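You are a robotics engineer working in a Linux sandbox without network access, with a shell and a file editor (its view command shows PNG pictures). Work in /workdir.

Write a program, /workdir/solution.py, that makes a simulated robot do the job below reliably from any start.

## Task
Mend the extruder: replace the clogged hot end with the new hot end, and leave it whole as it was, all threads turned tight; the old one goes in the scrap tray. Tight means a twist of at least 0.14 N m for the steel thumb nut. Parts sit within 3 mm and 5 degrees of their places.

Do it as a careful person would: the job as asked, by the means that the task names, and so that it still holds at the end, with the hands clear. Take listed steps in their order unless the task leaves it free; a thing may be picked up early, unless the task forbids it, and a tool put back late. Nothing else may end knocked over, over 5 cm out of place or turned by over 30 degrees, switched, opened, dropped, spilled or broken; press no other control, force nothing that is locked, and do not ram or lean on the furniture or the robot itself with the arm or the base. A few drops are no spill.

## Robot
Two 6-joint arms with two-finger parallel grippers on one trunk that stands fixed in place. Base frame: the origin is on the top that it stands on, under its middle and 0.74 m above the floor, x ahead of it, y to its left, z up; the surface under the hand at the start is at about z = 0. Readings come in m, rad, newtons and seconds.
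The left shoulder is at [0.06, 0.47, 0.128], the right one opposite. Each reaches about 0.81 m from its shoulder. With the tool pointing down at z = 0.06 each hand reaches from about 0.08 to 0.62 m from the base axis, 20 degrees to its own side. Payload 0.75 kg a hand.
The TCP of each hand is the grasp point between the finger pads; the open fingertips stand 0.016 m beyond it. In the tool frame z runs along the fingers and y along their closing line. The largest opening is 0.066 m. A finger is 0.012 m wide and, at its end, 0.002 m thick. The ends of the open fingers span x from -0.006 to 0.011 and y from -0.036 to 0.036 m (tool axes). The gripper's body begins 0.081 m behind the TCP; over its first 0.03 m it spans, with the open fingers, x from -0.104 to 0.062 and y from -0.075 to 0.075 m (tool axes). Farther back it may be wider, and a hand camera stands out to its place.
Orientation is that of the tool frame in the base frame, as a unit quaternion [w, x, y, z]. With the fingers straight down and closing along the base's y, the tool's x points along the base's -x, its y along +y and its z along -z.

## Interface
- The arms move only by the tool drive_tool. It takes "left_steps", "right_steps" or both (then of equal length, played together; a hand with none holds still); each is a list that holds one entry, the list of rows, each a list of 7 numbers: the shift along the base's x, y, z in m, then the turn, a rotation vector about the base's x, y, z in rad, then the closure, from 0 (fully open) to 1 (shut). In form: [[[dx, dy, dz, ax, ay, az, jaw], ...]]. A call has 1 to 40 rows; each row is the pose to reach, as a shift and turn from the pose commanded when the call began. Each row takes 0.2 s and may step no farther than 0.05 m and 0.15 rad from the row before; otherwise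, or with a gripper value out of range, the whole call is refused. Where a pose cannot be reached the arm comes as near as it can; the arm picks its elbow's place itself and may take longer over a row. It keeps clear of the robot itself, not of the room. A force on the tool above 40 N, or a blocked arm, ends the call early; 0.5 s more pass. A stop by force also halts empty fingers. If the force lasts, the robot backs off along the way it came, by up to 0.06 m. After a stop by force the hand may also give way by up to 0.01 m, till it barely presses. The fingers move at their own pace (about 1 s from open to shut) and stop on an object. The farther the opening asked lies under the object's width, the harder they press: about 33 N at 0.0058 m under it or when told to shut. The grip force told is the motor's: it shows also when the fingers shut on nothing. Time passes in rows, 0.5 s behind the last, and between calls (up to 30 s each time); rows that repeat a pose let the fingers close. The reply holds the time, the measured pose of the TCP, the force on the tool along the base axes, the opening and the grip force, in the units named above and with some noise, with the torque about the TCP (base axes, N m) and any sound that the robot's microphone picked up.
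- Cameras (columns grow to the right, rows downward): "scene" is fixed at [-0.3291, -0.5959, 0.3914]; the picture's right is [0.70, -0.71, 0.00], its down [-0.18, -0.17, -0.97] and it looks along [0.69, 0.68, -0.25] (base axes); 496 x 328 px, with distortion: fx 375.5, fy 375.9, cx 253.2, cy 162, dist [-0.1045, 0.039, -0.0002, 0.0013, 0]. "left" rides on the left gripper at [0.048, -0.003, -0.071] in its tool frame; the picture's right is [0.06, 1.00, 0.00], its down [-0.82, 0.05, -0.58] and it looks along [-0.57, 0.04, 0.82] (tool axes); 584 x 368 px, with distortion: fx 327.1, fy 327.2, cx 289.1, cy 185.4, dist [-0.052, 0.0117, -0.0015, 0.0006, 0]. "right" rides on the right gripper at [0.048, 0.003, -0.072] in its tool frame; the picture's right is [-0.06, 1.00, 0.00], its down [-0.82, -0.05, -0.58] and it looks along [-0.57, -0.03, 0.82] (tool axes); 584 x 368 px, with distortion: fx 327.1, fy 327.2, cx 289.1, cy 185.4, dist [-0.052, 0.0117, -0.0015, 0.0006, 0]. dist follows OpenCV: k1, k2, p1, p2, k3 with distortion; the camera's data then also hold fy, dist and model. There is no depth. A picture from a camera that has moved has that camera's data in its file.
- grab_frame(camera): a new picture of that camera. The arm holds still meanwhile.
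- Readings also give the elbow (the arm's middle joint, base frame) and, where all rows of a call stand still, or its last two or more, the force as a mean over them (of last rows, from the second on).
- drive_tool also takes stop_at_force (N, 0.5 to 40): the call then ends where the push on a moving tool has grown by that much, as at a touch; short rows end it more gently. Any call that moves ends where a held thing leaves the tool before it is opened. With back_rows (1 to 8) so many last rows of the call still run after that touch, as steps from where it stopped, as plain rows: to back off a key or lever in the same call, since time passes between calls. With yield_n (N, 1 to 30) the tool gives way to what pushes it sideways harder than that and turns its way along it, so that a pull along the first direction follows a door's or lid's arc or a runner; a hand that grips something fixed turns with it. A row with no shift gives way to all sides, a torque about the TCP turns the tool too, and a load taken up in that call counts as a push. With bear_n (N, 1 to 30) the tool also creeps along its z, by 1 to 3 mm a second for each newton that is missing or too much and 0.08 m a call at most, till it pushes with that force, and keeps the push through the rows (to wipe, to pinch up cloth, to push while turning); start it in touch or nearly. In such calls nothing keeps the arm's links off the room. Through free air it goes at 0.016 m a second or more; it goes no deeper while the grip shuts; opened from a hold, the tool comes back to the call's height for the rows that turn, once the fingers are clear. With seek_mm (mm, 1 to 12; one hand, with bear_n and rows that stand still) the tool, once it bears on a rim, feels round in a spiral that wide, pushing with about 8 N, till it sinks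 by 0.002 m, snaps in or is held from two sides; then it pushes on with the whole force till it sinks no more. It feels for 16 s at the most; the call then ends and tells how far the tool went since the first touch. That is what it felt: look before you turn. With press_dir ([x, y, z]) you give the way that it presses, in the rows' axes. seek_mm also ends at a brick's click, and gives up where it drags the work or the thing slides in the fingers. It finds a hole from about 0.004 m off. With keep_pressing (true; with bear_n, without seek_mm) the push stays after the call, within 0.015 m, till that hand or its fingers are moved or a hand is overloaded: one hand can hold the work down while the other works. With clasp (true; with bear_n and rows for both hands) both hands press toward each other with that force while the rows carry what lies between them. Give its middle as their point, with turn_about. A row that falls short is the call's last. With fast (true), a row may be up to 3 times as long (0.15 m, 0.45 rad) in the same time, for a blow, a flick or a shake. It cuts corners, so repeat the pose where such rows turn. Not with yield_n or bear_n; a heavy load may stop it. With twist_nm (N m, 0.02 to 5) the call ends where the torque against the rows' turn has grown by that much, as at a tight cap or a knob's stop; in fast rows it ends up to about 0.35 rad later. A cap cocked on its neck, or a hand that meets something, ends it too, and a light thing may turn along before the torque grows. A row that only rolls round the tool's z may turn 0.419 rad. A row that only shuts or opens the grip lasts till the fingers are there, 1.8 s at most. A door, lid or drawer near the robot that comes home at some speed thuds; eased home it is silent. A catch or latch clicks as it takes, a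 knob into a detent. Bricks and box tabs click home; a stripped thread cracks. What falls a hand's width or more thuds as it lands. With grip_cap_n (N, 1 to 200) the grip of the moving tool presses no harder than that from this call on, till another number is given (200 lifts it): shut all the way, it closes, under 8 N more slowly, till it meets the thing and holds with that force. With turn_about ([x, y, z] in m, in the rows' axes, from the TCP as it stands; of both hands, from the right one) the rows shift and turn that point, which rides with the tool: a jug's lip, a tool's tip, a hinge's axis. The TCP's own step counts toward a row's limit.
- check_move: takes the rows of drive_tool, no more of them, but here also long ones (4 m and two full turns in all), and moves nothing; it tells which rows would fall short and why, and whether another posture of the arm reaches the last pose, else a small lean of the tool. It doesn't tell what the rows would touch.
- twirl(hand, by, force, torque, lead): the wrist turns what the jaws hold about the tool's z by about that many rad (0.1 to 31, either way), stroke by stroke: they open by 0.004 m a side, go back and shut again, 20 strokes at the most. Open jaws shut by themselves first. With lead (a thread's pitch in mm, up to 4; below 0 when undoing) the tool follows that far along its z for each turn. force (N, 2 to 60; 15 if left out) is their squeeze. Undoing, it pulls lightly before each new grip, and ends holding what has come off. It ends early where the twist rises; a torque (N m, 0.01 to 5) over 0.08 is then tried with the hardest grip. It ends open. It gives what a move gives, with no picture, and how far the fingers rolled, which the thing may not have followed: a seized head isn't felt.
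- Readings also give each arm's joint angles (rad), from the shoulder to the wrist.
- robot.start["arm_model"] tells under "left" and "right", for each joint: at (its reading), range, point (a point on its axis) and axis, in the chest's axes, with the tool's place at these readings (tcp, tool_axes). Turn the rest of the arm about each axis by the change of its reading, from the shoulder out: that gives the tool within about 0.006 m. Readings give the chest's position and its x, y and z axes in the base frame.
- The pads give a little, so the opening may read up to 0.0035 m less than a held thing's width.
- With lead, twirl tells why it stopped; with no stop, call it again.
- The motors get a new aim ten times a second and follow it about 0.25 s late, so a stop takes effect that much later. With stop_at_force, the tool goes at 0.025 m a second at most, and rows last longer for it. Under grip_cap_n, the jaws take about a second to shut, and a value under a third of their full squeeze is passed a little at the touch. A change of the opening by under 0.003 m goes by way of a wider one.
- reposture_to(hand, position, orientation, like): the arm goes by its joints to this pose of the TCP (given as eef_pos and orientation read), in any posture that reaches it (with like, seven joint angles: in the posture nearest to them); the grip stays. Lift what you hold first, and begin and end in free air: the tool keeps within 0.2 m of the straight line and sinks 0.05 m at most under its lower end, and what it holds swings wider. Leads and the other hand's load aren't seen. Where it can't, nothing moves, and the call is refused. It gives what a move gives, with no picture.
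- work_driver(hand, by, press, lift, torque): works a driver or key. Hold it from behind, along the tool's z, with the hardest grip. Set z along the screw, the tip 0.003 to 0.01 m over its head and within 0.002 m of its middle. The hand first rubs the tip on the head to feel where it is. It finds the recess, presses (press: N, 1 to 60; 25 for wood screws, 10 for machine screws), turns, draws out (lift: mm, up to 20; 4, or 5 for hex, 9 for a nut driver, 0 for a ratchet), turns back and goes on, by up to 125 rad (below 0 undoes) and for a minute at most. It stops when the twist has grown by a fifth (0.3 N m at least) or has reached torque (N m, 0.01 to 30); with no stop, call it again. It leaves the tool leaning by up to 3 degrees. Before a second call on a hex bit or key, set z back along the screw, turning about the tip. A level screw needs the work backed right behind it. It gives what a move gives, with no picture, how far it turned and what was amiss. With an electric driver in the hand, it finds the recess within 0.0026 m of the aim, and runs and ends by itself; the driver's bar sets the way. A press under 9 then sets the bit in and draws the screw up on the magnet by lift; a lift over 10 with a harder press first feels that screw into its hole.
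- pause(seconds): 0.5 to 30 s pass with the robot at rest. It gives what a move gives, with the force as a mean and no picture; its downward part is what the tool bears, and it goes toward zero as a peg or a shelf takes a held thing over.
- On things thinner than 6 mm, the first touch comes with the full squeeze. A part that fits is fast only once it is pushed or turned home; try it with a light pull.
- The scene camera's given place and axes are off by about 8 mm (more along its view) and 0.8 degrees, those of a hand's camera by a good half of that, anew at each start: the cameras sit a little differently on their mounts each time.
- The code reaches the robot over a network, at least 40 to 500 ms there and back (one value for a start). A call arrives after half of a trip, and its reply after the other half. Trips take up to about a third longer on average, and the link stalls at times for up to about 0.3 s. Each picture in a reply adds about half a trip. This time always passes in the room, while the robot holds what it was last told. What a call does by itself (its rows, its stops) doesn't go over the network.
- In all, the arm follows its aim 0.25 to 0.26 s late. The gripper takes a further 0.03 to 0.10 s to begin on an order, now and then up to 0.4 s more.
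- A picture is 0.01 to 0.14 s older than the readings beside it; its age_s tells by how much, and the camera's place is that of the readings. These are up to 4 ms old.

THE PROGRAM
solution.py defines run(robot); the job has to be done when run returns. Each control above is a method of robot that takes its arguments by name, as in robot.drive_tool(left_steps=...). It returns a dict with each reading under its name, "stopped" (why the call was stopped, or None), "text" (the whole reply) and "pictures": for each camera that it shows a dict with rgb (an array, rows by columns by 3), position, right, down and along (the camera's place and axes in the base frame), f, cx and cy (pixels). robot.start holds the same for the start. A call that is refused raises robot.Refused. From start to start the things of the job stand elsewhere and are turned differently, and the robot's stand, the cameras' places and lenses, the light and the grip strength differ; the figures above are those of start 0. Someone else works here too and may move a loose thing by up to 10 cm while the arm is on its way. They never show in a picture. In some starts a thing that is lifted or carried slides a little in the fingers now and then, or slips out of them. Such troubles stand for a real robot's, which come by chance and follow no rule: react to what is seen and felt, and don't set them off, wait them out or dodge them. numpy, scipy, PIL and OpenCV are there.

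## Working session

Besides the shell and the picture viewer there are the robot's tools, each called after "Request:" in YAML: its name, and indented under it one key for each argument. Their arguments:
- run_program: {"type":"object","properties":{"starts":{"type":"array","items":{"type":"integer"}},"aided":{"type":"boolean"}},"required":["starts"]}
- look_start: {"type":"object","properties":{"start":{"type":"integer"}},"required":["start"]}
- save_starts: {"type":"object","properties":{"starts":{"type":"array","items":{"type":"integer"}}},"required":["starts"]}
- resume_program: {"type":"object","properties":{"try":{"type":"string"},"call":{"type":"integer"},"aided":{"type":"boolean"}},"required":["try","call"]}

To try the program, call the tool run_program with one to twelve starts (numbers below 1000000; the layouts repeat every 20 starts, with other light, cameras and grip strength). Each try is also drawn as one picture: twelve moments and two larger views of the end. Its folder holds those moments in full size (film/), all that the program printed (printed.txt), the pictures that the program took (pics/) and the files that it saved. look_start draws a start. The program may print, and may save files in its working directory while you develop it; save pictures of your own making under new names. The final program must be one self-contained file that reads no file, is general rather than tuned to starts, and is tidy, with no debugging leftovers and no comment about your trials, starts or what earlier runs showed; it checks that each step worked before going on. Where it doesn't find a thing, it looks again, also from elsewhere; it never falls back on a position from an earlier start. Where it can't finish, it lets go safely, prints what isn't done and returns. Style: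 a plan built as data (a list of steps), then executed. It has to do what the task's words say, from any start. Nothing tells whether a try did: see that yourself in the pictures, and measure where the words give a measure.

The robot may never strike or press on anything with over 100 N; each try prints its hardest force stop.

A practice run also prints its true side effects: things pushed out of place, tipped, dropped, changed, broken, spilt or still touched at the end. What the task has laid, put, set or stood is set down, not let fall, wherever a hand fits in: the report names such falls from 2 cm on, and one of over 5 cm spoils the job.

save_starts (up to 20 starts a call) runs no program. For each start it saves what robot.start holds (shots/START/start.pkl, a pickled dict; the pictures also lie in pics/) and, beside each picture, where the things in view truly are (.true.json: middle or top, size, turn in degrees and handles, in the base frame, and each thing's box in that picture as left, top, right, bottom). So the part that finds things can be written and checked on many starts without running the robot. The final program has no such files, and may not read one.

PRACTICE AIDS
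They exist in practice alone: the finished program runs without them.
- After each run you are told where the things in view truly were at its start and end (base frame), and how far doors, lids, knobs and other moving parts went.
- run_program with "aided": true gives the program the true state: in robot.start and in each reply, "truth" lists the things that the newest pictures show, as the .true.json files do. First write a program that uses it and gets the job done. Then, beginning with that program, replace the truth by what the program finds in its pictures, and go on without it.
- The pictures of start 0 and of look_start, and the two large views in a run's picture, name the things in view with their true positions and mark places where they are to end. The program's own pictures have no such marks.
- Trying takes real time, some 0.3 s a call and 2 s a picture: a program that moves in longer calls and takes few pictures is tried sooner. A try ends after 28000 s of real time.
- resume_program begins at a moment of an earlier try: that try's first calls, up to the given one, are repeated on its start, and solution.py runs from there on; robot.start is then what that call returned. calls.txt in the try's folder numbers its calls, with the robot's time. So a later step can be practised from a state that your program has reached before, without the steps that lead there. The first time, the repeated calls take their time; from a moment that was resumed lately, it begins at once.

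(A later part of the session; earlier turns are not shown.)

```bash
cd /workdir && cat src/f_scene.py
```

```text
# ---------------------------------------------------------------- the things on the table

PAD = np.array([2.5, 0.0, 14.0]) * MM          # where the finger pads meet a part, in the tool's frame
DEEP_PAD = np.array([3.4, 0.0, 11.0]) * MM
STAND_MIDDLE = 90 * MM * UP
TURNS = [place_mm(0, 0, 0, yaw) for yaw in range(0, 360, 15)]
CELL = 5 * MM                                  # the table is mapped in cells, 0.6 m to each side of the stand
CELLS = np.moveaxis(np.mgrid[-120:121, -120:121, 0:1][..., 0], 0, -1) * CELL
LYING = place_mm(0, 0, 0, pitch=-82.5)         # a hot end that rests on its collar and its heater


class Grip:
    """A way to hold a part; pose is the tool's, in the part's frame."""

    def __init__(self, point, width, opening, yaw=0, tilt=0, roll=0, pad=PAD, cost=0.0):
        self.pose = place_mm(*point, yaw, tilt) @ pose(axes=DOWN) @ place_mm(0, 0, 0, roll) @ pose(-pad)
        self.width, self.opening, self.cost = width * MM, opening * MM, cost


class Thing:
    """A thing on the table. Its pose is in the stand's frame or, while it is held, in the tool's.

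    It lies on the table as in rest, and it looks nearly the same when it is turned into its twin.
    """

    def __init__(self, name, solids, T=None, rest=np.eye(4), twin=None):
        self.name, self.solids, self.pose, self.found, self.holder = name, solids, T, T is not None, None
        self.points = cloud(solids, 4 * MM)
        self.box = np.array([self.points.min(0), self.points.max(0)])
        self.middle, self.twin = self.box.mean(0), twin
        self.rest = shifted(rest, -carry(rest, self.points)[:, 2].min() * UP)

    def guesses(self):
        """Where to look for it: poses with their deviations, the likeliest first."""
        poses = [self.pose] if self.twin is None else [self.pose, self.pose @ self.twin]
        return [(T, spread([4, 4, 1.5], [2, 2, 4])) for T in poses]

    def where(self):
        return self.pose if self.holder is None else self.holder.tool() @ self.pose

    def near_seat(self):
        return False

    def centre(self):
        return carry(self.where(), self.middle)

    def gap(self, points, reach=0.1):
        """About how far each point is from the thing, up to the reach."""
        local = carry(inverse(self.where()), points)
        near = np.maximum(self.box[0] - local, local - self.box[1]).max(1) < reach
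        gaps = np.full(len(points), np.inf)
        if near.any():
            gaps[near] = np.min([solid.gap(local[near]) for solid in self.solids], 0)
        return np.minimum(gaps, reach)


class Part(Thing):
    """A part of the extruder. It is free of its seat once it has risen by the given height.

    It can be put on in its grips; the spare grips serve to get it out of a tight spot.
    """

    def __init__(self, name, solids, seat, rise, grips, spare_grips, round_=False, in_hand=None, **more):
        super().__init__(name, solids, **more)
        self.in_hand, self.seat, self.rise, self.round = in_hand or solids, seat, rise * MM, round_
        self.grips, self.spare_grips, self.grip = grips, spare_grips, None

    def guesses(self):
        if not self.near_seat():
            return super().guesses()
        level = pose(max(self.off_seat()[2], 0.0) * UP, rot(self.round * heading(self.pose[:3, 0]) * UP))
        return [(self.seat @ level, spread([0.6, 0.6, 3], 1))] + super().guesses()[:1]

    def turned(self, T):
        """The poses that look the same as T and that it may be gripped in."""
        return [T @ turn for turn in TURNS] if self.round else [T]

    def off_seat(self):
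        """Shift and turn from the seat to the part; the turn of a round one about its axis doesn't count."""
        T = self.where()
        return np.r_[T[:3, 3] - self.seat[:3, 3], np.cross(UP, T[:3, 2])] if self.round else between(self.seat, T)

    def swing(self):
        """How far the held part has turned out of its grip."""
        return norm(rotvec((self.grip.pose @ self.pose)[:3, :3]))

    def near_seat(self):
        return norm(self.off_seat()[:2]) < 6 * MM and -6 * MM < self.off_seat()[2] < self.rise


def leaning(point, width, opening, yaws):
    return [Grip(point, width, opening, yaw, tilt, cost=abs(tilt) / 15) for yaw in yaws for tilt in (0, -18, 18, -35, 35)]


def nut_part(name, stud):
    return Part(name, NUT, place_mm(*stud, 98), STUD_TOP - 98, [Grip((0, 0, 4), 18.5, 32)],
                leaning((0, 0, 7), 18.5, 30, [0]), True)


def motor_part(name):
    return Part(name, MOTOR, place_mm(0, 0, 92), STUD_TOP - 92, [Grip((10, 0, 27), 34, 50, yaw) for yaw in (0, 180)],
                leaning((10, 0, 31), 34, 48, (0, 180)), twin=place_mm(2, 0, 0, 180))


def plate_part(name):
    return Part(name, PLATE, place_mm(-2, 0, 80), STUD_TOP - 80, [Grip((0, 0, 5), 53.5, 66, yaw) for yaw in (90, 270)],
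                leaning((0, 0, 7.5), 53.5, 66, (90, 270)), twin=place_mm(0, 0, 0, 180))


def hot_end_part(name, solids, in_hand=None):
    grips = [Grip((0, 0, 14.5), 11, 21, tilt=tilt, pad=DEEP_PAD, cost=abs(tilt - 60) / 10) for tilt in (65, 57, 49)]
    spare = [Grip((0, 0, z), width, width + 11, yaw, tilt, roll, (PAD + DEEP_PAD) / 2, cost + abs(tilt - 83) / 40)
             for z, width, cost in ((-12, 17, 0), (12.5, 11, 0.7), (-43, 14.5, 1.0))
             for yaw in (0, 7.5) for tilt in (83, 63, 103) for roll in (0, 180)]
    return Part(name, solids, place_mm(*SOCKET, 80), 59.5, grips, spare, True, in_hand, rest=LYING)


def seen_as(material, views):
    """The cells of the table where any of the views shows this material."""
    return np.any([(suits > 0.6) & seen for suits, seen in (view.shows(CELLS, material) for view in views)], 0)


class Scene:
    """What is known of the hands and of the things around them."""

    def __init__(self, robot):
        self.robot, self.calibration = robot, Calibration()
        self.hands = [Hand(robot, side, self.calibration) for side in ("right", "left")]
        self.parts = {part.name: part for part in (
            nut_part("right nut", STUDS[0]), nut_part("left nut", STUDS[1]), motor_part("motor unit"), plate_part("clamp plate"),
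            hot_end_part("clogged hot end", OLD_HOT_END), hot_end_part("new hot end", NEW_HOT_END, SHADED_HOT_END))}
        self.stand, self.rack, self.tray = Thing("stand", STAND), Thing("rack", RACK), Thing("tray", TRAY)
        self.own = [Thing("trunk", TRUNK), Thing("foot of an arm", ARM_FOOT), Thing("foot of an arm", ARM_FOOT)]
        self.things = [self.stand, self.rack, self.tray, *self.parts.values(), *self.own]
        self.untouched, self.room, self.caution = True, None, 1.0

    def bodies(self, view, but=()):
        """The known bodies that this view may show."""
        bodies = [(fingers(view.opening, margin=1.5), view.tool)]
        for thing in self.things:
            if thing.found and thing not in but:
                bodies.append((thing.solids, view.tool @ thing.pose if thing.holder is view.hand else thing.where()))
        return bodies

    # Sightings that tell where the hand truly is

    def sight_fingers(self, view):
        """Learns from the fingers' edges how the camera sits on the hand; tells whether they were found."""
        camera, centre = partial(view.hand.camera_on_tool, view.tool), view.tool[:3, 3]
        doubt = self.calibration.doubt(camera, centre)
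        fit = fit_edges([(view, [])], [(fingers(view.opening, FINGER), view.tool)], centre, doubt + spread(1, 0.2),
                        doubt[:3].max() > MM)
        #DEV note('fingers', view.hand.side, mmdeg(fit.twist), round(fit.share, 2), fit.count)
        found = fit.share > 0.7 and fit.count > 200
        if found:
            self.calibration.learn(camera, inverse(fit.motion) @ view.pose, fit, spread(0.3, 0.2))
            view.hand.place(view)
        return found

    def stand_fit(self, view, T, deviation):
        """Fits the stand near the pose T, together with the parts on it as long as none has been touched."""
        bodies = [(STAND, T)] + [(part.solids, T @ part.seat) for part in self.built()]
        others = self.bodies(view, [self.stand] + self.built())
        return fit_edges([(view, others)], bodies, carry(T, STAND_MIDDLE), deviation, deviation[:2].max() > 2.5 * MM)

    def built(self):
        return [part for part in self.parts.values() if self.untouched and part.name != "new hot end"]

    def sight_stand(self, view, guess=None):
        """Learns from the stand's edges where the camera truly was; tells whether they were found."""
        camera = partial(view.hand.camera_on_arm, view.q)
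        if guess is None:
            guess, deviation = np.eye(4), 2 * self.calibration.doubt(camera, STAND_MIDDLE) + spread(1.5, 0.7)
        else:
            deviation = spread(2, 1)
        view.pose, view.tool = inverse(guess) @ view.pose, inverse(guess) @ view.tool
        fit = self.stand_fit(view, np.eye(4), deviation)
        #DEV note('stand', view.hand.side, mmdeg(fit.twist), 'sd', mmdeg(np.sqrt(np.diag(fit.covariance))), round(fit.share, 2), fit.count)
        found = fit.share > 0.55 and fit.count > 70
        if found:
            self.calibration.learn(camera, inverse(fit.motion) @ view.pose, fit, spread(0.15, 0.08))
        view.hand.place(view)
        return found

    def spot_extruder(self, view):
        """The stand's pose as this view has it, found from the blue knob on the motor unit, or None."""
        knob = carry(self.parts["motor unit"].seat, np.array(KNOB) * MM)
        best, found = 0, None
        for pixels in blobs((view.suits[BLUE] > 0.5) & view.valid, 12):
            at = view.on_level(pixels.mean(0), knob[2])
            width = np.sqrt(len(pixels)) * norm(at - view.pose[:3, 3]) / view.f
            if not 4 * MM < width < 13 * MM:
                continue
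            for turn in np.array([0, 25, -25]) * DEG:
                T = pose(at - rot(turn * UP) @ knob, rot(turn * UP))
                fit = self.stand_fit(view, T, spread([3, 3, 12], [4, 4, 6]))
                #DEV note('  knob', at.round(3), round(width / MM, 1), turn, mmdeg(fit.twist), round(fit.share, 2), fit.count)
                if fit.share > 0.55 and fit.count > max(best, 120):
                    best, found = fit.count, fit.motion @ T
                    break
        return found

    # Finding things

    def take_frame(self, T):
        """Makes the frame of the stand, which stands at T, the frame of the job."""
        base = inverse(T) @ self.calibration.base()
        self.calibration.state[-3:] = [base[0, 3], base[1, 3], heading(base[:3, 0])]
        self.stand.pose, self.stand.found = np.eye(4), True
        for part in self.built():
            part.pose, part.found = part.seat, True
        self.place_robot()

    def place_robot(self):
        """Puts the trunk and the feet of the arms where the calibration now has them."""
        for thing, place in zip(self.own, [np.zeros(3)] + [hand.chain.points[0] * [1, 1, 0] for hand in self.hands]):
            thing.pose, thing.found = self.calibration.base() @ pose(place), True

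    def map_table(self, views):
        """Notes how far the bare table reaches round each cell."""
        bare = cv2.morphologyEx(seen_as(TABLE, views).astype(np.uint8), cv2.MORPH_OPEN, np.ones((3, 3), np.uint8))
        self.room = cv2.distanceTransform(bare, cv2.DIST_L2, 5) * CELL

    def spot_leaflet(self, views):
        """Finds the leaflet's foot, the longest straight line where paper begins behind the stand."""
        bare = self.room > 0
        rim = CELLS[seen_as(WHITE, views) & ~bare & np.roll(bare, 2, 0)]
        best = 40
        for yaw in range(-35, 36):
            T = place_mm(0, 0, 0, yaw)
            depth, along, _ = carry(inverse(T), rim).T
            for front in np.arange(0.04, 0.33, 3 * MM):
                near = (np.abs(depth - front - CELL) < CELL) & (rim[:, 0] < 0.36)
                if near.sum() > best:
                    best, foot = near.sum(), T @ pose([front, np.median(along[near]), 0])
        if best > 40:
            along = np.arange(-LEAFLET_WIDTH, LEAFLET_WIDTH, 5.0)
            free = along[self.room_at(carry(foot, np.outer(along, [0, MM, 0]) + [0.02, 0, 0])) > 1.5 * CELL]
            ends = [max(free[free < 0], default=along[0]), min(free[free > 0], default=along[-1])]
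            self.things.append(Thing("leaflet", leaflet(ends), foot))
            #DEV note('leaflet', best, show(inverse(self.calibration.base()) @ foot @ place_mm(96.5, np.mean(ends), 0)), np.diff(ends))

    def blind_spots(self):
        """Patches of the table, the nearest first, that neither were seen bare nor have a known thing on them."""
        cells = CELLS.reshape(-1, 3) + 2 * MM * UP
        clear = np.min([thing.gap(cells, reach=0.02) for thing in self.things if thing.found and not thing.holder], 0)
        unknown = (clear.reshape(self.room.shape) > CELL) & (self.room == 0)
        unknown = cv2.morphologyEx(unknown.astype(np.uint8), cv2.MORPH_OPEN, np.ones((2, 2), np.uint8))
        patches = [CELLS[patch[:, 1], patch[:, 0]] for patch in blobs(unknown, 8, 40) if len(patch) < 900]
        return sorted(patches, key=lambda patch: norm(patch.mean(0)))

    def room_at(self, points):
        index = np.clip(np.rint(points[:, :2] / CELL).astype(int) + len(CELLS) // 2, 0, len(CELLS) - 1)
        return self.room[index[:, 0], index[:, 1]]

    def strangers(self, view, but):
        """The patches of this view that the known things don't explain, each with the height of what is under it."""
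        y, x = np.mgrid[0:view.size[1]:2, 0:view.size[0]:2]
        pixels = np.c_[x.ravel(), y.ravel()]
        depth, material = view.cast(pixels, self.bodies(view, but) + [(TABLE_TOP, np.eye(4))])
        heights = (view.pose[2, 3] + view.rays(pixels)[:, 2] * np.minimum(depth, 2.0)).reshape(x.shape)
        odd = (view.suits[material.reshape(x.shape), y, x] < 0.25) & view.valid[y, x]
        odd = cv2.morphologyEx(odd.astype(np.uint8), cv2.MORPH_OPEN, np.ones((3, 3), np.uint8))
        odd = cv2.morphologyEx(odd, cv2.MORPH_CLOSE, np.ones((3, 3), np.uint8))
        return [(patch * 2, np.median(heights[patch[:, 1], patch[:, 0]])) for patch in blobs(odd, 25)]

    def likeness(self, view, thing, T, others):
        """How well the colours in the view suit the thing at this pose, and how much of it is in sight."""
        pixels = view.project(carry(T, thing.points[::1 + len(thing.points) // 250]))
        depth, material = view.cast(pixels, [(thing.in_hand if thing.holder else thing.solids, T)])
        x, y, seen = view.lookup(pixels)
        hit = np.isfinite(depth) & (material != HIDDEN)
        seen = seen & hit & (view.cast(pixels, others)[0] > depth - 3 * MM)
        suits = np.where(material == ANY, 1 - view.suits[TABLE, y, x], view.suits[material, y, x])
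        heater = suits[seen & (material == HEATER)]
        if seen.sum() <= 10 or thing.holder and len(heater) > 8 and heater.mean() < 0.3:
            return 0.0, 0.0
        return suits[seen].mean(), seen.sum() / hit.sum()

    def match(self, view, thing, T, deviation):
        """How many edge points show the thing near T (0 if it isn't there), and its pose.

        For a held part the deviation is about the pads, along the tool's axes.
        """
        frame, solids, centre = np.eye(4), thing.solids, carry(T, thing.middle)
        if thing.holder:
            frame, solids, centre = inverse(view.tool), thing.in_hand, PAD
        local, others = copy(view), self.bodies(view, [thing])
        local.pose = frame @ view.pose
        fit = fit_edges([(local, [(body, frame @ B) for body, B in others])], [(solids, frame @ T)], centre, deviation)
        T = inverse(frame) @ fit.motion @ frame @ T
        alike = self.likeness(view, thing, T, others)[0]
        #DEV note('match', thing.name, getattr(view, 'n', ''), mmdeg(fit.twist), 'sd', mmdeg(np.sqrt(np.diag(fit.covariance))), 'share %.2f' % fit.share, fit.count, 'alike %.2f' % alike)
        return fit.count * (fit.share > 0.45 and fit.count >= 20 and alike > (0.45 if thing.holder else 0.6)), T

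    def locate(self, view, thing):
        """Finds the thing near where it was; tells whether it is there."""
        best = 0
        for guess, deviation in thing.guesses():
            count, T = self.match(view, thing, guess, deviation)
            if count > best * (1.25 if thing.near_seat() else 1.0):
                best, thing.pose = count, T
        return best > 0

    def search(self, views, thing):
        """Looks for the thing anywhere in these views; tells whether it was found."""
        guesses, size = [], np.sqrt(np.prod(np.sort(thing.box[1] - thing.box[0])[1:]))
        materials = np.unique(np.hstack([solid.material for solid in thing.solids]))
        length = thing.box[1] - thing.box[0]
        anchors = [thing.middle + part * length * UP for part in ((0, 0.2, -0.2) if length.argmax() == 2 else (0,))]
        for view in views:
            others = self.bodies(view, [thing])
            for pixels, level in self.strangers(view, [thing]):
                middle = pixels.mean(0)
                away = norm(view.on_level(middle, level + thing.middle[2]) - view.pose[:3, 3])
                colours = view.suits[materials[materials < ANY]][:, pixels[:, 1], pixels[:, 0]].max(0).mean()
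                if away > 0.5 or colours < 0.3 or not 0.4 < 2 * np.sqrt(len(pixels)) * away / view.f / size < 1.6:
                    continue
                tried = []
                for T, anchor in ((turn @ thing.rest, anchor) for turn in TURNS for anchor in anchors):
                    centre = carry(T, anchor)
                    T = shifted(T, view.on_level(middle, level + centre[2]) - centre)
                    alike, shown = self.likeness(view, thing, T, others)
                    tried.append((alike * np.sqrt(shown) - 0.4 * away, view, T))
                guesses += sorted(tried, key=lambda guess: -guess[0])[:2]
        for score, view, T in sorted((guess for guess in guesses if guess[0] > 0.25), key=lambda guess: -guess[0])[:8]:
            #DEV note('guess', thing.name, view.n, round(score, 2), show(T))
            count, T = self.match(view, thing, T, spread([size * 80 + 3, size * 80 + 3, 3], [3, 3, 9]))
            if count:
                thing.pose, thing.found = T, True
                if thing.twin is not None:
                    self.locate(view, thing)
                return True
        return False
```

```bash
cd /workdir && cat src/g_way.py src/h_looking.py
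```

```text
# ---------------------------------------------------------------- finding room for the hands

BACK = pose([0, 0, -45 * MM])                  # from a grip to where the hand looks at the part first
SIGHT = unit([-0.42, 0, 1])                    # a line from the camera, in the tool's axes, that the fingers leave free
WIDE_BERTH = 15 * MM
CLUTTER = 65 * MM                              # how high an unknown thing on the table is taken to be


@lru_cache(None)
def gripper_points(opening_mm):
    """Points on the gripper, in the tool's frame, and how far each has to keep from things."""
    h = opening_mm / 2
    boxes = [((-27, 27), (-76, 76), (-115, -81)), ((-38, 31), (-23, 23), (-160, -92)),
             ((-114, -35), (-23, 23), (-140, -94)), ((25, 64), (-11, 11), (-96, -66)),
             ((-28, 27), (h + 4, h + 30), (-81, -40)), ((-28, 27), (-h - 30, -h - 4), (-81, -40))]
    points = np.vstack([cloud(fingers(opening_mm * MM)[::2], 3 * MM), cloud([board(*box, HIDDEN) for box in boxes], 9 * MM)])
    return points, np.clip(0.11 * (15 * MM - points[:, 2]), 0, 9 * MM) + 1.5 * MM


def clearance(scene, hand, q, opening, but=(), berth=0.0):
    """The room round the arm and its load at these joint angles, as a multiple of what is needed."""
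    tool, (shoulder, elbow, wrist) = hand.tool(q), hand.skeleton(q)
    points, margins = gripper_points(round(opening / MM))
    if hand.load and hand.load not in but:
        load = carry(hand.load.pose, hand.load.points[::3])
        points, margins = np.vstack([points, load]), np.r_[margins, np.full(len(load), 1.5 * MM)]
    points = carry(tool, points)
    upper = elbow - shoulder
    along = np.clip((points - shoulder) @ upper / (upper @ upper), 0, 1)
    gaps = np.minimum(np.linalg.norm(points - shoulder - along[:, None] * upper, axis=1) - 45 * MM, points[:, 2])
    bones = np.vstack([np.linspace(elbow, wrist, 8), np.linspace(wrist, carry(tool, [0, 0, -0.17]), 2)])
    gaps, thickness = np.r_[gaps, bones[:, 2] - 45 * MM], np.r_[np.zeros(len(points)), np.full(len(bones), 45 * MM)]
    points, margins = np.vstack([points, bones]), np.r_[margins, np.full(len(bones), 8 * MM)]
    for thing in scene.things:
        if thing.pose is not None and thing.holder is None and thing not in but:
            gaps = np.minimum(gaps, thing.gap(points, reach=thickness + 35 * MM) - thickness)
    if berth and scene.room is not None:
        gaps = np.minimum(gaps, np.maximum(points[:, 2] - CLUTTER, scene.room_at(points)))
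    return float((gaps / (scene.caution * margins + berth)).min())


def route(scene, hand, goal):
    """Joint angles that lead up, across and down to the goal, no higher than needed; or None."""
    def room(q, berth=0.0):
        return clearance(scene, hand, q, hand.opening, berth=berth)

    def leg(q, level, inward):
        T = hand.tool(q)
        rise = max(level - T[2, 3], 0.0)
        towards = unit((hand.skeleton(q)[0] - T[:3, 3]) * [1, 1, 0])
        path = hand.line(shifted(T, rise * (UP + inward * towards)), q, 15 * MM) if rise else []
        least = min(1.0, room(q) - 0.2) if path else None
        return [q] + path if path is not None and all(room(p) >= least for p in path) else None

    lowest = min(hand.tool()[2, 3], hand.tool(goal)[2, 3])
    for inward, berth in ((0, WIDE_BERTH), (0.7, WIDE_BERTH), (0, WIDE_BERTH / 3), (-0.7, WIDE_BERTH / 3)):
        for level in np.arange(lowest, max(lowest, 0.33) + 0.01, 0.025):
            up, down = leg(hand.q, level, inward), leg(goal, level, inward)
            if up and down:
                far = norm(hand.tool(up[-1])[:3, 3] - hand.tool(down[-1])[:3, 3])
                across = np.linspace(up[-1], down[-1], 2 + int(max(far / 0.02, np.abs(down[-1] - up[-1]).max() / 0.12)))
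                if all(room(q, berth) >= 1 for q in across):
                    return up[1:] + list(across[1:]) + down[-2::-1]
    return None


def travel(scene, hand, T):
    """Takes the hand to the pose T, after the other one has made way."""
    for other in scene.hands:
        if other is not hand:
            park(scene, other)
    goal = hand.joints(T)
    path = None if goal is None else route(scene, hand, goal)
    #DEV note('travel', hand.side, show(T)[:3], None if path is None else (len(path), round(max(hand.tool(q)[2, 3] for q in path), 3)))
    if path is None:
        raise Trouble("there is no free way for the " + hand.side + " hand")
    hand.follow(path)


def overhead(scene, hand, x, y, z, yaw=0):
    """A pose with the fingers down, in the base frame and mirrored for the right hand."""
    return scene.calibration.base() @ place_mm(x, hand.outward * y, z, hand.outward * yaw) @ pose(axes=DOWN)


def park(scene, hand):
    if not hand.parked:
        path = route(scene, hand, hand.joints(overhead(scene, hand, 250, 400, 310)))
        if path is None:
            raise Trouble("the " + hand.side + " hand cannot make way")
        hand.follow(path)
        hand.parked = True


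def strain(hand, q):
    """How awkward a posture is: far out, close in, or near the wrist's stops."""
    shoulder, _, wrist = hand.skeleton(q)
    reach = norm(wrist - shoulder)
    return (2 * reach + 25 * max(reach - 0.53, 0) + 15 * max(0.25 - reach, 0) + 0.2 * abs(q[3])
            + 3 * max(0.7 - q[4], q[4] - 2.0, 0) + 2 * max(abs(q[5]) - 2.6, 0) + 8 * max(0.15 - hand.chain.ease(q), 0))


def stance(scene, hand, part, T, grip, held=None):
    """What it costs to have the part at T in this grip, to come and go; infinite where there is no room."""
    T = shifted(T, -min(carry(T, part.points)[:, 2].min(), 0.0) * UP)
    tool = T @ grip.pose if held is None else shifted(T @ inverse(held), 3 * MM * UP)
    q = hand.joints(tool) if tool[2, 2] < -0.3 else None
    if q is None:
        return np.inf
    rise = part.rise + 15 * MM if norm(T[:3, 3] - part.seat[:3, 3]) < 10 * MM else 35 * MM
    rooms = []
    for other, opening in ((tool, grip.opening), (tool @ BACK, FULL_OPENING), (shifted(tool, rise * UP), grip.opening)):
        near = hand.joints(other, q)
        rooms.append(0 if near is None else clearance(scene, hand, near, opening, [part]))
        if rooms[-1] < 1:
            return np.inf
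    turn = 0.0 if held is None else np.abs(q - hand.q)[3:].sum()
    return grip.cost + strain(hand, q) + 0.1 * turn + 4 * abs(tool[2, 1]) - sum(min(room, 2.5) for room in rooms) / 2


def onward_costs(scene, part, grips, ends):
    """For each hand and grip, the least cost of the poses where the part may go; these may be None for any."""
    return {(hand, grip): 0.0 if ends is None else min((stance(scene, hand, part, T, grip) for T in ends), default=np.inf)
            for hand in scene.hands for grip in grips}


def grip_choices(scene, part, at, onward):
    """The ways to take the part from there, the best first: each a hand, the part's pose and a grip."""
    choices = [(cost + stance(scene, hand, part, T, grip), hand, T, grip)
               for (hand, grip), cost in onward.items() if cost < np.inf for T in part.turned(at)]
    return [choice[1:] for choice in sorted(choices, key=lambda choice: choice[0]) if choice[0] < np.inf]


def best_place(scene, part, poses, enough=60):
    """Of the first of these poses that the held part can be brought to, the one that suits best."""
    choices = []
    for T in poses:
        cost = stance(scene, part.holder, part, T, part.grip, part.pose)
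        if cost < np.inf:
            choices.append((cost, T))
        if len(choices) == enough:
            break
    if not choices:
        raise Trouble("there is no room to put the " + part.name)
    return min(choices, key=lambda choice: choice[0])[1]


def free_spots(scene, part, hand):
    """Poses for the part on the bare table, out of the way of the other work; the handiest come first."""
    half = norm(part.box[1] - part.box[0]) / 2
    cells = CELLS[::4, ::4][scene.room[::4, ::4] > 25 * MM]
    reach = np.linalg.norm((cells - hand.skeleton(hand.q)[0])[:, :2], axis=1)
    cells, reach = cells[(reach > 0.2) & (reach < 0.5)], reach[(reach > 0.2) & (reach < 0.5)]
    costs = np.linalg.norm(cells, axis=1) + 0.8 * np.abs(reach - 0.36)
    others = [thing for thing in scene.things if thing.pose is not None and thing is not part]
    for thing in others:
        wanted = half + (70 if thing is scene.stand or thing.name == "new hot end" else 45) * MM
        away = KDTree(carry(thing.where(), thing.points)[:, :2]).query(cells[:, :2], distance_upper_bound=wanted)[0]
        costs += 4 * np.maximum(wanted - away, 0)
    for cell in cells[np.argsort(costs)][:400]:
        for T in (turn @ part.rest for turn in TURNS[::2]):
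            T = shifted(T, (cell - carry(T, part.middle)) * [1, 1, 0])
            points = carry(T, part.points[::5])
            if scene.room_at(points).min() > 15 * MM and min(thing.gap(points).min() for thing in others) > 28 * MM:
                yield T


def places_in_tray(scene, part):
    """Poses for a hot end that lies on the floor of the tray."""
    for x, y in ((0, 0), (22, 0), (-22, 0), (0, 18), (0, -18)):
        for T in (turn @ part.rest for turn in TURNS):
            T = shifted(T, np.array([x, y, 4]) * MM - carry(T, part.middle) * [1, 1, 0])
            if (np.abs(carry(T, part.points)[:, :2]).max(0) < np.array([64, 44]) * MM).all():
                yield scene.tray.pose @ T


def viewpoint(target, yaw, pitch, distance, hand):
    """The tool's pose from which its camera sees the target, in front of the fingertips."""
    axes = place_mm(0, 0, 0, yaw, pitch)[:3, :3] @ DOWN
    return pose(target - axes @ (hand.mount()[:3, 3] + distance * SIGHT), axes)


def viewpoints(scene, points, distance, but=()):
    """The hands and poses from which these points are best seen, the best first."""
    choices = []
    for hand in scene.hands:
        for yaw, pitch in ((yaw, pitch) for yaw in range(0, 360, 45) for pitch in (0, 15, -20)):
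            T = viewpoint(points.mean(0), yaw, pitch, distance, hand)
            q = hand.joints(T)
            if q is not None and clearance(scene, hand, q, FULL_OPENING, berth=WIDE_BERTH) >= 1:
                view = hand.imagine(q)
                shown = view.in_sight(points, scene.bodies(view, but)).mean()
                choices.append((strain(hand, q) - 6 * shown + 0.05 * np.abs(q - hand.q).sum() + 0.4 * hand.parked, hand, T))
    return [choice[1:] for choice in sorted(choices, key=lambda choice: choice[0])]

# ---------------------------------------------------------------- looking around

SWEEP = [(130, 40, 0), (110, 260, 0), (240, 260, 0), (270, 390, -90), (280, 160, -90), (160, 150, -135),
         (220, 270, 180)]                                                     # x, y and yaw of the hand, high up
ROUND_THE_STAND = [(0, 0, 230), (-45, -15, 230), (-90, -20, 230), (-90, 0, 200), (-125, -10, 200), (-60, 0, 190),
                   (-20, -25, 190), (35, 0, 190), (-70, -30, 190), (-10, 0, 165)]    # yaw, pitch and distance


def look_from(scene, hand, T):
    """A view from this pose with the fingers open, or None if the hand can't get there."""
    q = hand.joints(T)
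    if q is None or route(scene, hand, q) is None:
        return None
    travel(scene, hand, T)
    hand.set_opening(FULL_OPENING)
    return hand.look()


def sweep(scene, hand):
    """Views of this hand's side of the table, one after the other."""
    for x, y, yaw in SWEEP:
        view = look_from(scene, hand, overhead(scene, hand, x, y, 285, yaw))
        if view:
            yield view


def circle(scene, hand, farther=0.0):
    """Views of the stand from several sides."""
    for yaw, pitch, distance in ROUND_THE_STAND:
        T = viewpoint(STAND_MIDDLE, hand.outward * yaw, pitch, distance * MM + farther, hand)
        view = look_from(scene, hand, T)
        if view:
            yield view


def find_extruder(scene):
    """Finds the stand, whose frame is the frame of the job from then on."""
    for view in (view for hand in scene.hands for view in sweep(scene, hand)):
        scene.sight_fingers(view)
        T = scene.spot_extruder(view)
        if T is not None:
            scene.take_frame(T)
            scene.sight_stand(view, T)
            return
    raise Trouble("the extruder is not in sight")


def calibrate(scene, side):
    """Learns how this hand truly stands, from its own fingers and from the stand."""
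    hand = scene.hands[side == "left"]
    for view in circle(scene, hand, 50 * MM):
        if scene.sight_fingers(view):
            T = scene.spot_extruder(view)
            if T is not None and scene.sight_stand(view, T):
                break
    else:
        raise Trouble("the " + side + " camera doesn't show the fingers and the extruder")
    if sum(scene.sight_fingers(view) & scene.sight_stand(view) for view in circle(scene, hand)) < 2:
        raise Trouble("the " + side + " hand has too few views of the extruder")
    scene.place_robot()


def survey(scene):
    """Maps the bare table and finds what stands on it."""
    views = [view for hand in scene.hands[::-1] for view in sweep(scene, hand)]
    scene.map_table(views)
    if not any(thing.name == "leaflet" for thing in scene.things):
        scene.spot_leaflet(views)
    for thing in (scene.rack, scene.tray, scene.parts["new hot end"]):
        scene.search(views, thing)
    for thing in (scene.tray, scene.parts["new hot end"]):
        if not thing.found:
            find(scene, thing)


def watch(scene, points, distance, count, but=()):
    """Views of these points from so many sides, one after the other."""
    used = []
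    for hand, T in viewpoints(scene, points, distance, but):
        if len(used) < count and all(T[:3, 0] @ axis < 0.5 for axis in used):
            view = look_from(scene, hand, T)
            if view:
                used.append(T[:3, 0])
                yield view


def spot(scene, view, thing):
    """Finds the thing in this view, near where it was or else anywhere; tells whether it is there."""
    thing.found = scene.locate(view, thing) or scene.search([view], thing)
    return thing.found


def check_on(scene, hand, part):
    """Looks at the part that lies before this hand; tells whether it is there."""
    hand.set_opening(FULL_OPENING)
    view = hand.look()
    if part.near_seat():
        scene.sight_stand(view)
    return spot(scene, view, part)


def find(scene, thing):
    """Looks for a thing where it last was, then all over the table, then into the corners."""
    thing.found = False
    if thing.pose is not None:
        points = carry(thing.pose, thing.points[::1 + len(thing.points) // 60])
        for view in watch(scene, points, 0.24, 2, [thing]):
            scene.sight_stand(view)
            if spot(scene, view, thing):
                return
        views = []
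        for view in (view for hand in sorted(scene.hands, key=lambda hand: hand.parked) for view in sweep(scene, hand)):
            views.append(view)
            if scene.search([view], thing):
                return
        scene.map_table(views)
    for patch in scene.blind_spots()[:12]:
        if any(scene.search([view], thing) for view in watch(scene, patch + 10 * MM * UP, 0.24, 2, [thing])):
            return
    raise Trouble("the " + thing.name + " is not in sight")


def look_in_hand(scene, part, view=None):
    """Finds how the part lies in the fingers, where it may have slid or swung; tells whether it was seen."""
    view, best = view or part.holder.look(), (0, None)
    slid, swung = spread([4, 1.5, 4], [2, 4, 2]), spread([1, 0.5, 1], [5, 8, 5])
    for swings, doubts in (((0, -7, 7), [spread([2, 1, 2], [2, 4, 2])]), ((0, -12, 12, -26, 26, -40, 40, -54, 54), [slid, swung])):
        for swing in swings:
            T = view.tool @ nudge(spread(0, [0, swing, 0]), PAD) @ part.pose
            for doubt in doubts:
                count, T = scene.match(view, part, T, doubt)
            if count > 1.15 * best[0]:
                best = count, T
        if best[0]:
            part.pose = inverse(view.tool) @ best[1]
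            #DEV note('in hand', part.name, mmdeg(between(inverse(part.grip.pose), part.pose)))
            return True
    return False
```

```bash
cd /workdir && cat src/i_steps.py
```

```text
# ---------------------------------------------------------------- taking and putting

NEARBY = [(0, 0), (0, 0), (1.3, 0), (-1.3, 0), (0, 1.3), (0, -1.3), (1.8, 1.8), (-1.8, -1.8), (1.8, -1.8), (-1.8, 1.8)]


def close_on(hand, part, grip):
    hand.set_opening(0)
    if abs(hand.opening - grip.width) > 3 * MM:
        raise Trouble("the fingers haven't got the " + part.name)


def take_hold(hand, part, grip):
    part.pose, part.holder, part.grip, hand.load = inverse(hand.tool()) @ part.pose, hand, grip, part


def slide_to(hand, T, enough):
    """Moves the held part up or down its seat toward the tool's pose T, and eases it sideways wherever it sticks.

    Tells whether it came near enough.
    """
    back = np.sign(hand.tool()[2, 3] - T[2, 3]) * MM
    for shift in NEARBY[1:] * 2:
        goal = shifted(T, 1.5 * MM * np.r_[shift, 0])
        if any(shift):
            hand.straight(shifted(goal, (hand.tool()[2, 3] + back - goal[2, 3]) * UP), free=False)
        if hand.creep(goal, 8.5 * MM, 5 * MM) < enough:
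            return True
        #DEV note('sticks', shift)
    return False


def reach_for(scene, part, onward):
    """Brings a hand before the part and looks at it, till it lies still there; gives the hand and the grip."""
    for _ in range(5):
        if not part.found:
            find(scene, part)
        choices = grip_choices(scene, part, part.pose, onward)
        if not choices:
            return None
        hand, part.pose, grip = choices[0]
        #DEV note('best grip', part.name, hand.side, show(part.pose @ grip.pose), len(choices))
        before = part.pose @ grip.pose
        travel(scene, hand, before @ BACK)
        if check_on(scene, hand, part) and norm(between(before, part.pose @ grip.pose) / spread(7, 10)) < 1:
            return hand, grip
    raise Trouble("the " + part.name + " is not where it was seen")


def pick_up(scene, part, onward):
    """Grips the part and lifts it clear; tells whether there was room for a hand."""
    choice = reach_for(scene, part, onward)
    if choice is None:
        return False
    hand, grip = choice
    T, rise = part.pose @ grip.pose, part.rise + 8 * MM if part.near_seat() else 22 * MM
    hand.set_opening(grip.opening)
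    hand.settle(T @ BACK, PAD, 1.5 * MM, 3)
    if hand.creep(T @ pose([0, 0, -4 * MM]), 6 * MM) > 7 * MM:
        raise Trouble("the fingers met something beside the " + part.name)
    hand.settle(T, PAD, 0.7 * MM, 5)
    close_on(hand, part, grip)
    take_hold(hand, part, grip)
    above = shifted(hand.tool(), rise * UP)
    if not slide_to(hand, above, 8 * MM):
        slide_to(hand, shifted(T, -9 * MM * UP), 12.5 * MM)
        release(scene, part)
        raise Trouble("the " + part.name + " sticks")
    hand.straight(above)
    look_in_hand(scene, part)
    return True


def back_off(hand, opening):
    hand.set_opening(opening)
    hand.straight(hand.tool() @ BACK)


def release(scene, part):
    """Lets go of the part where it rests, draws back and checks that it is still there."""
    hand = part.holder
    hand.relax()
    hand.let_go()
    back_off(hand, part.grip.opening)
    if not check_on(scene, hand, part):
        find(scene, part)


def set_down(scene, part, T):
    """Lowers the held part to the pose T, till it is felt to rest there, and lets go."""
    hand = part.holder
    travel(scene, hand, shifted(T, 18 * MM * UP) @ inverse(part.pose))
    look_in_hand(scene, part)
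    hand.settle(shifted(T, 6 * MM * UP) @ inverse(part.pose), PAD, 2 * MM, 2)
    left = hand.creep(shifted(T, -20 * MM * UP) @ inverse(part.pose), 4.5 * MM, 4 * MM)
    #DEV note('set down', part.name, 'height', round(left / MM - 20, 1))
    if not 4 * MM < left < 29 * MM:
        raise Trouble("the " + part.name + " doesn't come to rest where it should")
    release(scene, part)


def set_aside(scene, part):
    set_down(scene, part, best_place(scene, part, free_spots(scene, part, part.holder), 16))


def fetch(scene, part, ends):
    """Ends with the part in a grip that suits one of these poses; if need be, it is first moved to a free spot."""
    for _ in range(4):
        onward = onward_costs(scene, part, part.grips, ends)
        if not (part.holder or pick_up(scene, part, onward)
                or pick_up(scene, part, onward_costs(scene, part, part.spare_grips, None))):
            part.found = False
            break
        if ends is None or part.grip in part.grips and part.swing() < 12 * DEG and any(
                stance(scene, part.holder, part, T, part.grip, part.pose) < np.inf for T in ends):
            return
        spots = (T for T in free_spots(scene, part, part.holder)
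                 if len(grip_choices(scene, part, T, onward)) > (5 if part.round else 0))
        set_down(scene, part, best_place(scene, part, spots, 6))
    raise Trouble("no hand can get at the " + part.name)


def enter(scene, part, seat, depth):
    """Brings the held part over its seat and lets the studs or the hole take it, by up to this depth."""
    hand, entry, held = part.holder, part.box[0, 2] * UP, part.pose
    arms = carry(held, part.points) - PAD
    dip = np.linalg.norm(arms[:, ::2], axis=1).max() + (arms @ held[:3, 2]).min()     # were it to swing on the way

    def over(height, shift=(0, 0)):
        return shifted(seat, np.r_[shift, 0] * MM + (part.rise + height) * UP) @ inverse(part.pose)

    def look_again():
        view = hand.look()
        scene.sight_stand(view)
        if not look_in_hand(scene, part, view):
            set_aside(scene, part)
            raise Trouble("the " + part.name + " doesn't lie right in the fingers")
        if norm(np.cross(held[:3, 2], part.pose[:3, 2])) > 7 * DEG:
            raise Trouble("the " + part.name + " has swung in the fingers")

    travel(scene, hand, over(16 * MM + 0.7 * dip))
    look_again()
    hand.settle(over(8 * MM), carry(part.pose, entry), 1.5 * MM)
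    for shift in NEARBY:
        look_again()
        hand.settle(over(3 * MM, shift), carry(part.pose, entry), 0.4 * MM)
        hand.lean(seat[2, 3] + part.rise - depth - part.where()[2, 3])
        #DEV note('enter', part.name, shift, mmdeg(part.off_seat()))
        if part.off_seat()[2] < part.rise - 3 * MM:
            return
        hand.lean(depth)
        hand.straight(over(7 * MM))
    raise Trouble("the " + part.name + " doesn't find its seat")


def seated(part):
    off = part.off_seat()
    #DEV note('off seat', part.name, mmdeg(off))
    return part.found and not part.holder and norm(off[:3]) < 2.2 * MM and norm(off[3:]) < 3.5 * DEG


# ---------------------------------------------------------------- the nuts

STROKE = 5.4                   # rad; nearly all that the wrist can roll
PITCH = 0.7 * MM
BESIDE_MOTOR = 25.5 * MM       # the opening at which the fingers pass between a nut and the motor
SNUG = 0.11                    # N m; a twist that tells that the nut is down
FIRM = (0.24, 0.22, 0.2, 0.18, 0.16)    # N m; the job asks for 0.14, and the most that the fingers can give is taken


def round_nut(hand, part, height, roll):
    """The tool's pose with the pads round a nut at this height over its seat, and the wrist rolled so far."""
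    T = shifted(part.seat, height * UP) @ part.grips[0].pose
    q = hand.joints(T) if hand.joints(T) is not None else hand.joints(T @ place_mm(0, 0, 0, 90))
    if q is None:
        return None
    yaw = heading(hand.tool(q)[:3, 0]) - heading(T[:3, 0]) + q[5] - roll
    return shifted(part.seat, height * UP) @ pose(axes=rot(yaw * UP)) @ part.grips[0].pose


def nut_hand(scene, part):
    """The hand that reaches this nut's stud with the least strain."""
    def cost(hand):
        T = round_nut(hand, part, 30 * MM, 0.0)
        q = None if T is None else hand.joints(T)
        return np.inf if q is None else strain(hand, q)
    return min(scene.hands, key=cost)


def come_to_nut(scene, part, roll):
    """Puts the open fingers round a nut that is on its stud; gives the hand and the nut's height."""
    hand = nut_hand(scene, part)
    travel(scene, hand, round_nut(hand, part, 38 * MM, roll))
    if not (check_on(scene, hand, part) and part.near_seat()):
        raise Trouble("the " + part.name + " is not seen on its stud")
    height = max(part.off_seat()[2], 0.0) if part.off_seat()[2] > 1.2 * MM else 0.0
    hand.set_opening(BESIDE_MOTOR)
    hand.settle(round_nut(hand, part, height + 13 * MM, roll), PAD, 0.8 * MM, 6)
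    if hand.creep(round_nut(hand, part, height + 2 * MM, roll)) > 5 * MM:
        raise Trouble("the fingers met something beside the " + part.name)
    hand.settle(round_nut(hand, part, height, roll), PAD, 0.7 * MM, 4)
    return hand, height


def grip_again(hand, part, height, roll):
    """Opens the fingers a little, rolls the wrist back and grips the nut anew."""
    hand.set_opening(BESIDE_MOTOR)
    if norm((carry(hand.tool(), PAD) - part.seat[:3, 3])[:2]) > 1.8 * MM:
        hand.settle(round_nut(hand, part, height + 2 * MM, hand.q[5]), PAD, MM, 3)
    hand.spin(hand.aim[5] - roll, PAD)
    hand.settle(round_nut(hand, part, height, roll), PAD, 1.3 * MM, 4)
    close_on(hand, part, part.grips[0])


def comes_off(hand):
    """Whether the nut in the fingers follows a light pull; if not, the pull is taken back."""
    aim = hand.aim
    behind = hand.lean(8 * MM)
    #DEV note('pull', round(behind / MM, 1))
    if behind > 5 * MM:
        hand.send([aim])
    return behind <= 5 * MM


def unscrew(scene, part):
    """Turns the nut off its stud, and ends holding it."""
    hand, height = come_to_nut(scene, part, STROKE / 2)
    close_on(hand, part, part.grips[0])
    scene.untouched = False
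    for _ in range(16):
        rise = PITCH * STROKE / (2 * np.pi) * (height < 4.2 * MM)
        hand.spin(STROKE, PAD, rise)
        height += rise
        part.pose = shifted(part.seat, height * UP)
        if height > 3.8 * MM and comes_off(hand):
            grip = part.grips[0]
            part.pose = hand.tool() @ inverse(grip.pose)
            take_hold(hand, part, grip)
            hand.straight(shifted(hand.tool(), 16 * MM * UP))
            if not look_in_hand(scene, part):
                raise Trouble("the " + part.name + " doesn't lie right in the fingers")
            return
        grip_again(hand, part, height, STROKE / 2)
    raise Trouble("the " + part.name + " doesn't come off")


def start_thread(scene, part):
    """Sets the held nut on its stud and turns it till the thread has taken it; gives the hand."""
    hand = part.holder
    wanted = round_nut(hand, part, 20 * MM, -STROKE / 2) @ part.pose
    enter(scene, part, part.seat @ pose(axes=rot(heading(wanted[:3, 0]) * UP)), 9 * MM)
    middle, height = part.pose[:3, 3], part.off_seat()[2]
    hand.let_go()
    for _ in range(4):
        hand.spin(-STROKE, middle, -PITCH)
        if not comes_off(hand):
            hand.relax()
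            return hand
        hand.lean(-9 * MM)
        hand.relax()
        grip_again(hand, part, height, -STROKE / 2)
        middle = PAD
    raise Trouble("the thread doesn't take the " + part.name)


def turn_till(hand, part, height, angle, twist, step=0.38):
    """Grips the nut anew and turns it on by up to this angle; tells whether it resisted with this twist."""
    grip_again(hand, part, height, -STROKE / 2)
    resisted = not hand.spin(-angle, PAD, -PITCH * angle / (2 * np.pi) * (height > 0), step, twist_nm=twist)
    #DEV note('turn', part.name, angle, twist, resisted, round(hand.q[5] + STROKE / 2, 2), hand.opening)
    hand.relax()
    return resisted and hand.opening > part.grips[0].width - 1.2 * MM


def screw_down(hand, part, height):
    """Runs the nut down its thread and makes it tight; tells whether a firm twist was reached twice over."""
    part.pose = part.seat
    for twist in FIRM:
        for _ in range(12):
            if turn_till(hand, part, height, STROKE, SNUG):
                break
            height = max(height - PITCH * STROKE / (2 * np.pi), 0.0)
        else:
            return False
        height = 0.0
        if turn_till(hand, part, height, 1.0, twist) and turn_till(hand, part, height, 1.0, twist, 0.2):
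            #DEV note('tightened', part.name, twist)
            return True
    return False


# ---------------------------------------------------------------- the steps of the job

def off_the_extruder(part):
    return part.found and not part.holder and part.centre()[2] < 45 * MM and norm(part.centre()[:2]) > 50 * MM


def take_off_nut(scene, name):
    part = scene.parts[name]
    if not part.found:
        find(scene, part)
    if not part.holder and part.near_seat():
        unscrew(scene, part)
    take_off(scene, name)


def take_off(scene, name):
    part = scene.parts[name]
    if not part.found:
        find(scene, part)
    if not off_the_extruder(part):
        fetch(scene, part, None)
        set_aside(scene, part)
    if not off_the_extruder(part):
        raise Trouble("the " + name + " is not on the table")


def in_tray(scene, part):
    local = carry(inverse(scene.tray.pose) @ part.where(), part.points)
    return part.found and not part.holder and (np.abs(local).max(0) < np.array([78, 58, 45]) * MM).all()


def scrap(scene, name):
    part = scene.parts[name]
    if not part.found:
        find(scene, part)
    if not part.holder:
        find(scene, scene.tray)
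    if not in_tray(scene, part):
        fetch(scene, part, list(places_in_tray(scene, part)))
        for _ in range(3):
            T, before = best_place(scene, part, places_in_tray(scene, part)), scene.tray.pose
            travel(scene, part.holder, shifted(T, 50 * MM * UP) @ inverse(part.pose))
            if not spot(scene, part.holder.look(), scene.tray):
                raise Trouble("the tray is not where it was")
            if norm(between(before, scene.tray.pose) / spread(8, 8)) < 1:
                break
        set_down(scene, part, best_place(scene, part, places_in_tray(scene, part)))
    if not in_tray(scene, part):
        raise Trouble("the " + name + " is not in the tray")


def put_on(scene, name):
    part = scene.parts[name]
    if not part.found:
        find(scene, part)
    if not seated(part):
        fetch(scene, part, part.turned(part.seat))
        seat = best_place(scene, part, part.turned(part.seat))
        enter(scene, part, seat, 8 * MM)
        if not slide_to(part.holder, shifted(seat, -9 * MM * UP) @ inverse(part.pose), 12.5 * MM):
            raise Trouble("the " + name + " sticks above its seat")
        release(scene, part)
    if not seated(part):
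        raise Trouble("the " + name + " doesn't sit right")
    part.pose = part.seat


def put_on_nut(scene, name):
    part = scene.parts[name]
    if not part.found:
        find(scene, part)
    if not part.holder and part.near_seat():
        hand, height = come_to_nut(scene, part, -STROKE / 2)
    else:
        fetch(scene, part, part.turned(part.seat)[::6])
        hand, height = start_thread(scene, part), 3.5 * MM
    tight = screw_down(hand, part, height)
    back_off(hand, BESIDE_MOTOR)
    if not (check_on(scene, hand, part) and seated(part)):
        raise Trouble("the " + name + " is not down on the motor unit")
    if not tight:
        raise Trouble("the " + name + " is not tight")
    part.pose = part.seat


def clear_hands(scene):
    for hand in scene.hands:
        park(scene, hand)


PLAN = [("find the extruder", find_extruder),
        ("calibrate the right hand", calibrate, "right"),
        ("calibrate the left hand", calibrate, "left"),
        ("find the tray and the new hot end", survey),
        ("take off the right nut", take_off_nut, "right nut"),
        ("take off the left nut", take_off_nut, "left nut"),
        ("take off the motor unit", take_off, "motor unit"),
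        ("take off the clamp plate", take_off, "clamp plate"),
        ("lay the clogged hot end in the scrap tray", scrap, "clogged hot end"),
        ("put in the new hot end", put_on, "new hot end"),
        ("put on the clamp plate", put_on, "clamp plate"),
        ("put on the motor unit", put_on, "motor unit"),
        ("screw on the right nut", put_on_nut, "right nut"),
        ("screw on the left nut", put_on_nut, "left nut"),
        ("take the hands away", clear_hands)]
CAUTION = (1, 1, 0.7, 0.7, 0.5, 0.5, 0.35)     # the share of its usual margins that the hand keeps in each attempt at a step


def get_clear(scene):
    """After trouble, lifts a held part off whatever it touches, and draws empty fingers back."""
    for hand in scene.hands:
        if hand.parked:
            continue
        hand.relax()
        part = hand.load
        if part:
            rise = part.rise + 10 * MM - part.off_seat()[2] if part.near_seat() else 15 * MM
            if slide_to(hand, shifted(hand.tool(), rise * UP), 8 * MM):
                continue
            hand.relax()
            hand.let_go().found = False
        if clearance(scene, hand, hand.q, hand.opening, berth=WIDE_BERTH) < 1 or hand.closure == 1:
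            back_off(hand, min(max(hand.opening + 7 * MM * (hand.closure == 1), BESIDE_MOTOR), FULL_OPENING))


def safely(action, *arguments):
    """Runs the action; gives what went wrong, or None."""
    try:
        action(*arguments)
    except Exception as trouble:
        #DEV report(action, trouble, arguments[0].robot.n)
        return str(trouble)
    return None


def give_up(scene):
    for hand in scene.hands:
        if hand.load:
            safely(set_aside, scene, hand.load)
        safely(park, scene, hand)


def run(robot):
    #DEV robot = Tape(robot)
    scene = Scene(robot)
    for number, (title, action, *arguments) in enumerate(PLAN):
        #DEV note('=====', title, robot.n); keep(scene, number)
        for scene.caution in CAUTION:
            trouble = safely(action, scene, *arguments)
            if trouble is None:
                break
            if safely(get_clear, scene):
                safely(get_clear, scene)
        else:
            give_up(scene)
            print("Stopped, because " + trouble + ". Not done: " + "; ".join(step[0] for step in PLAN[number:]) + ".")
            return
    print("The extruder is mended.")
```

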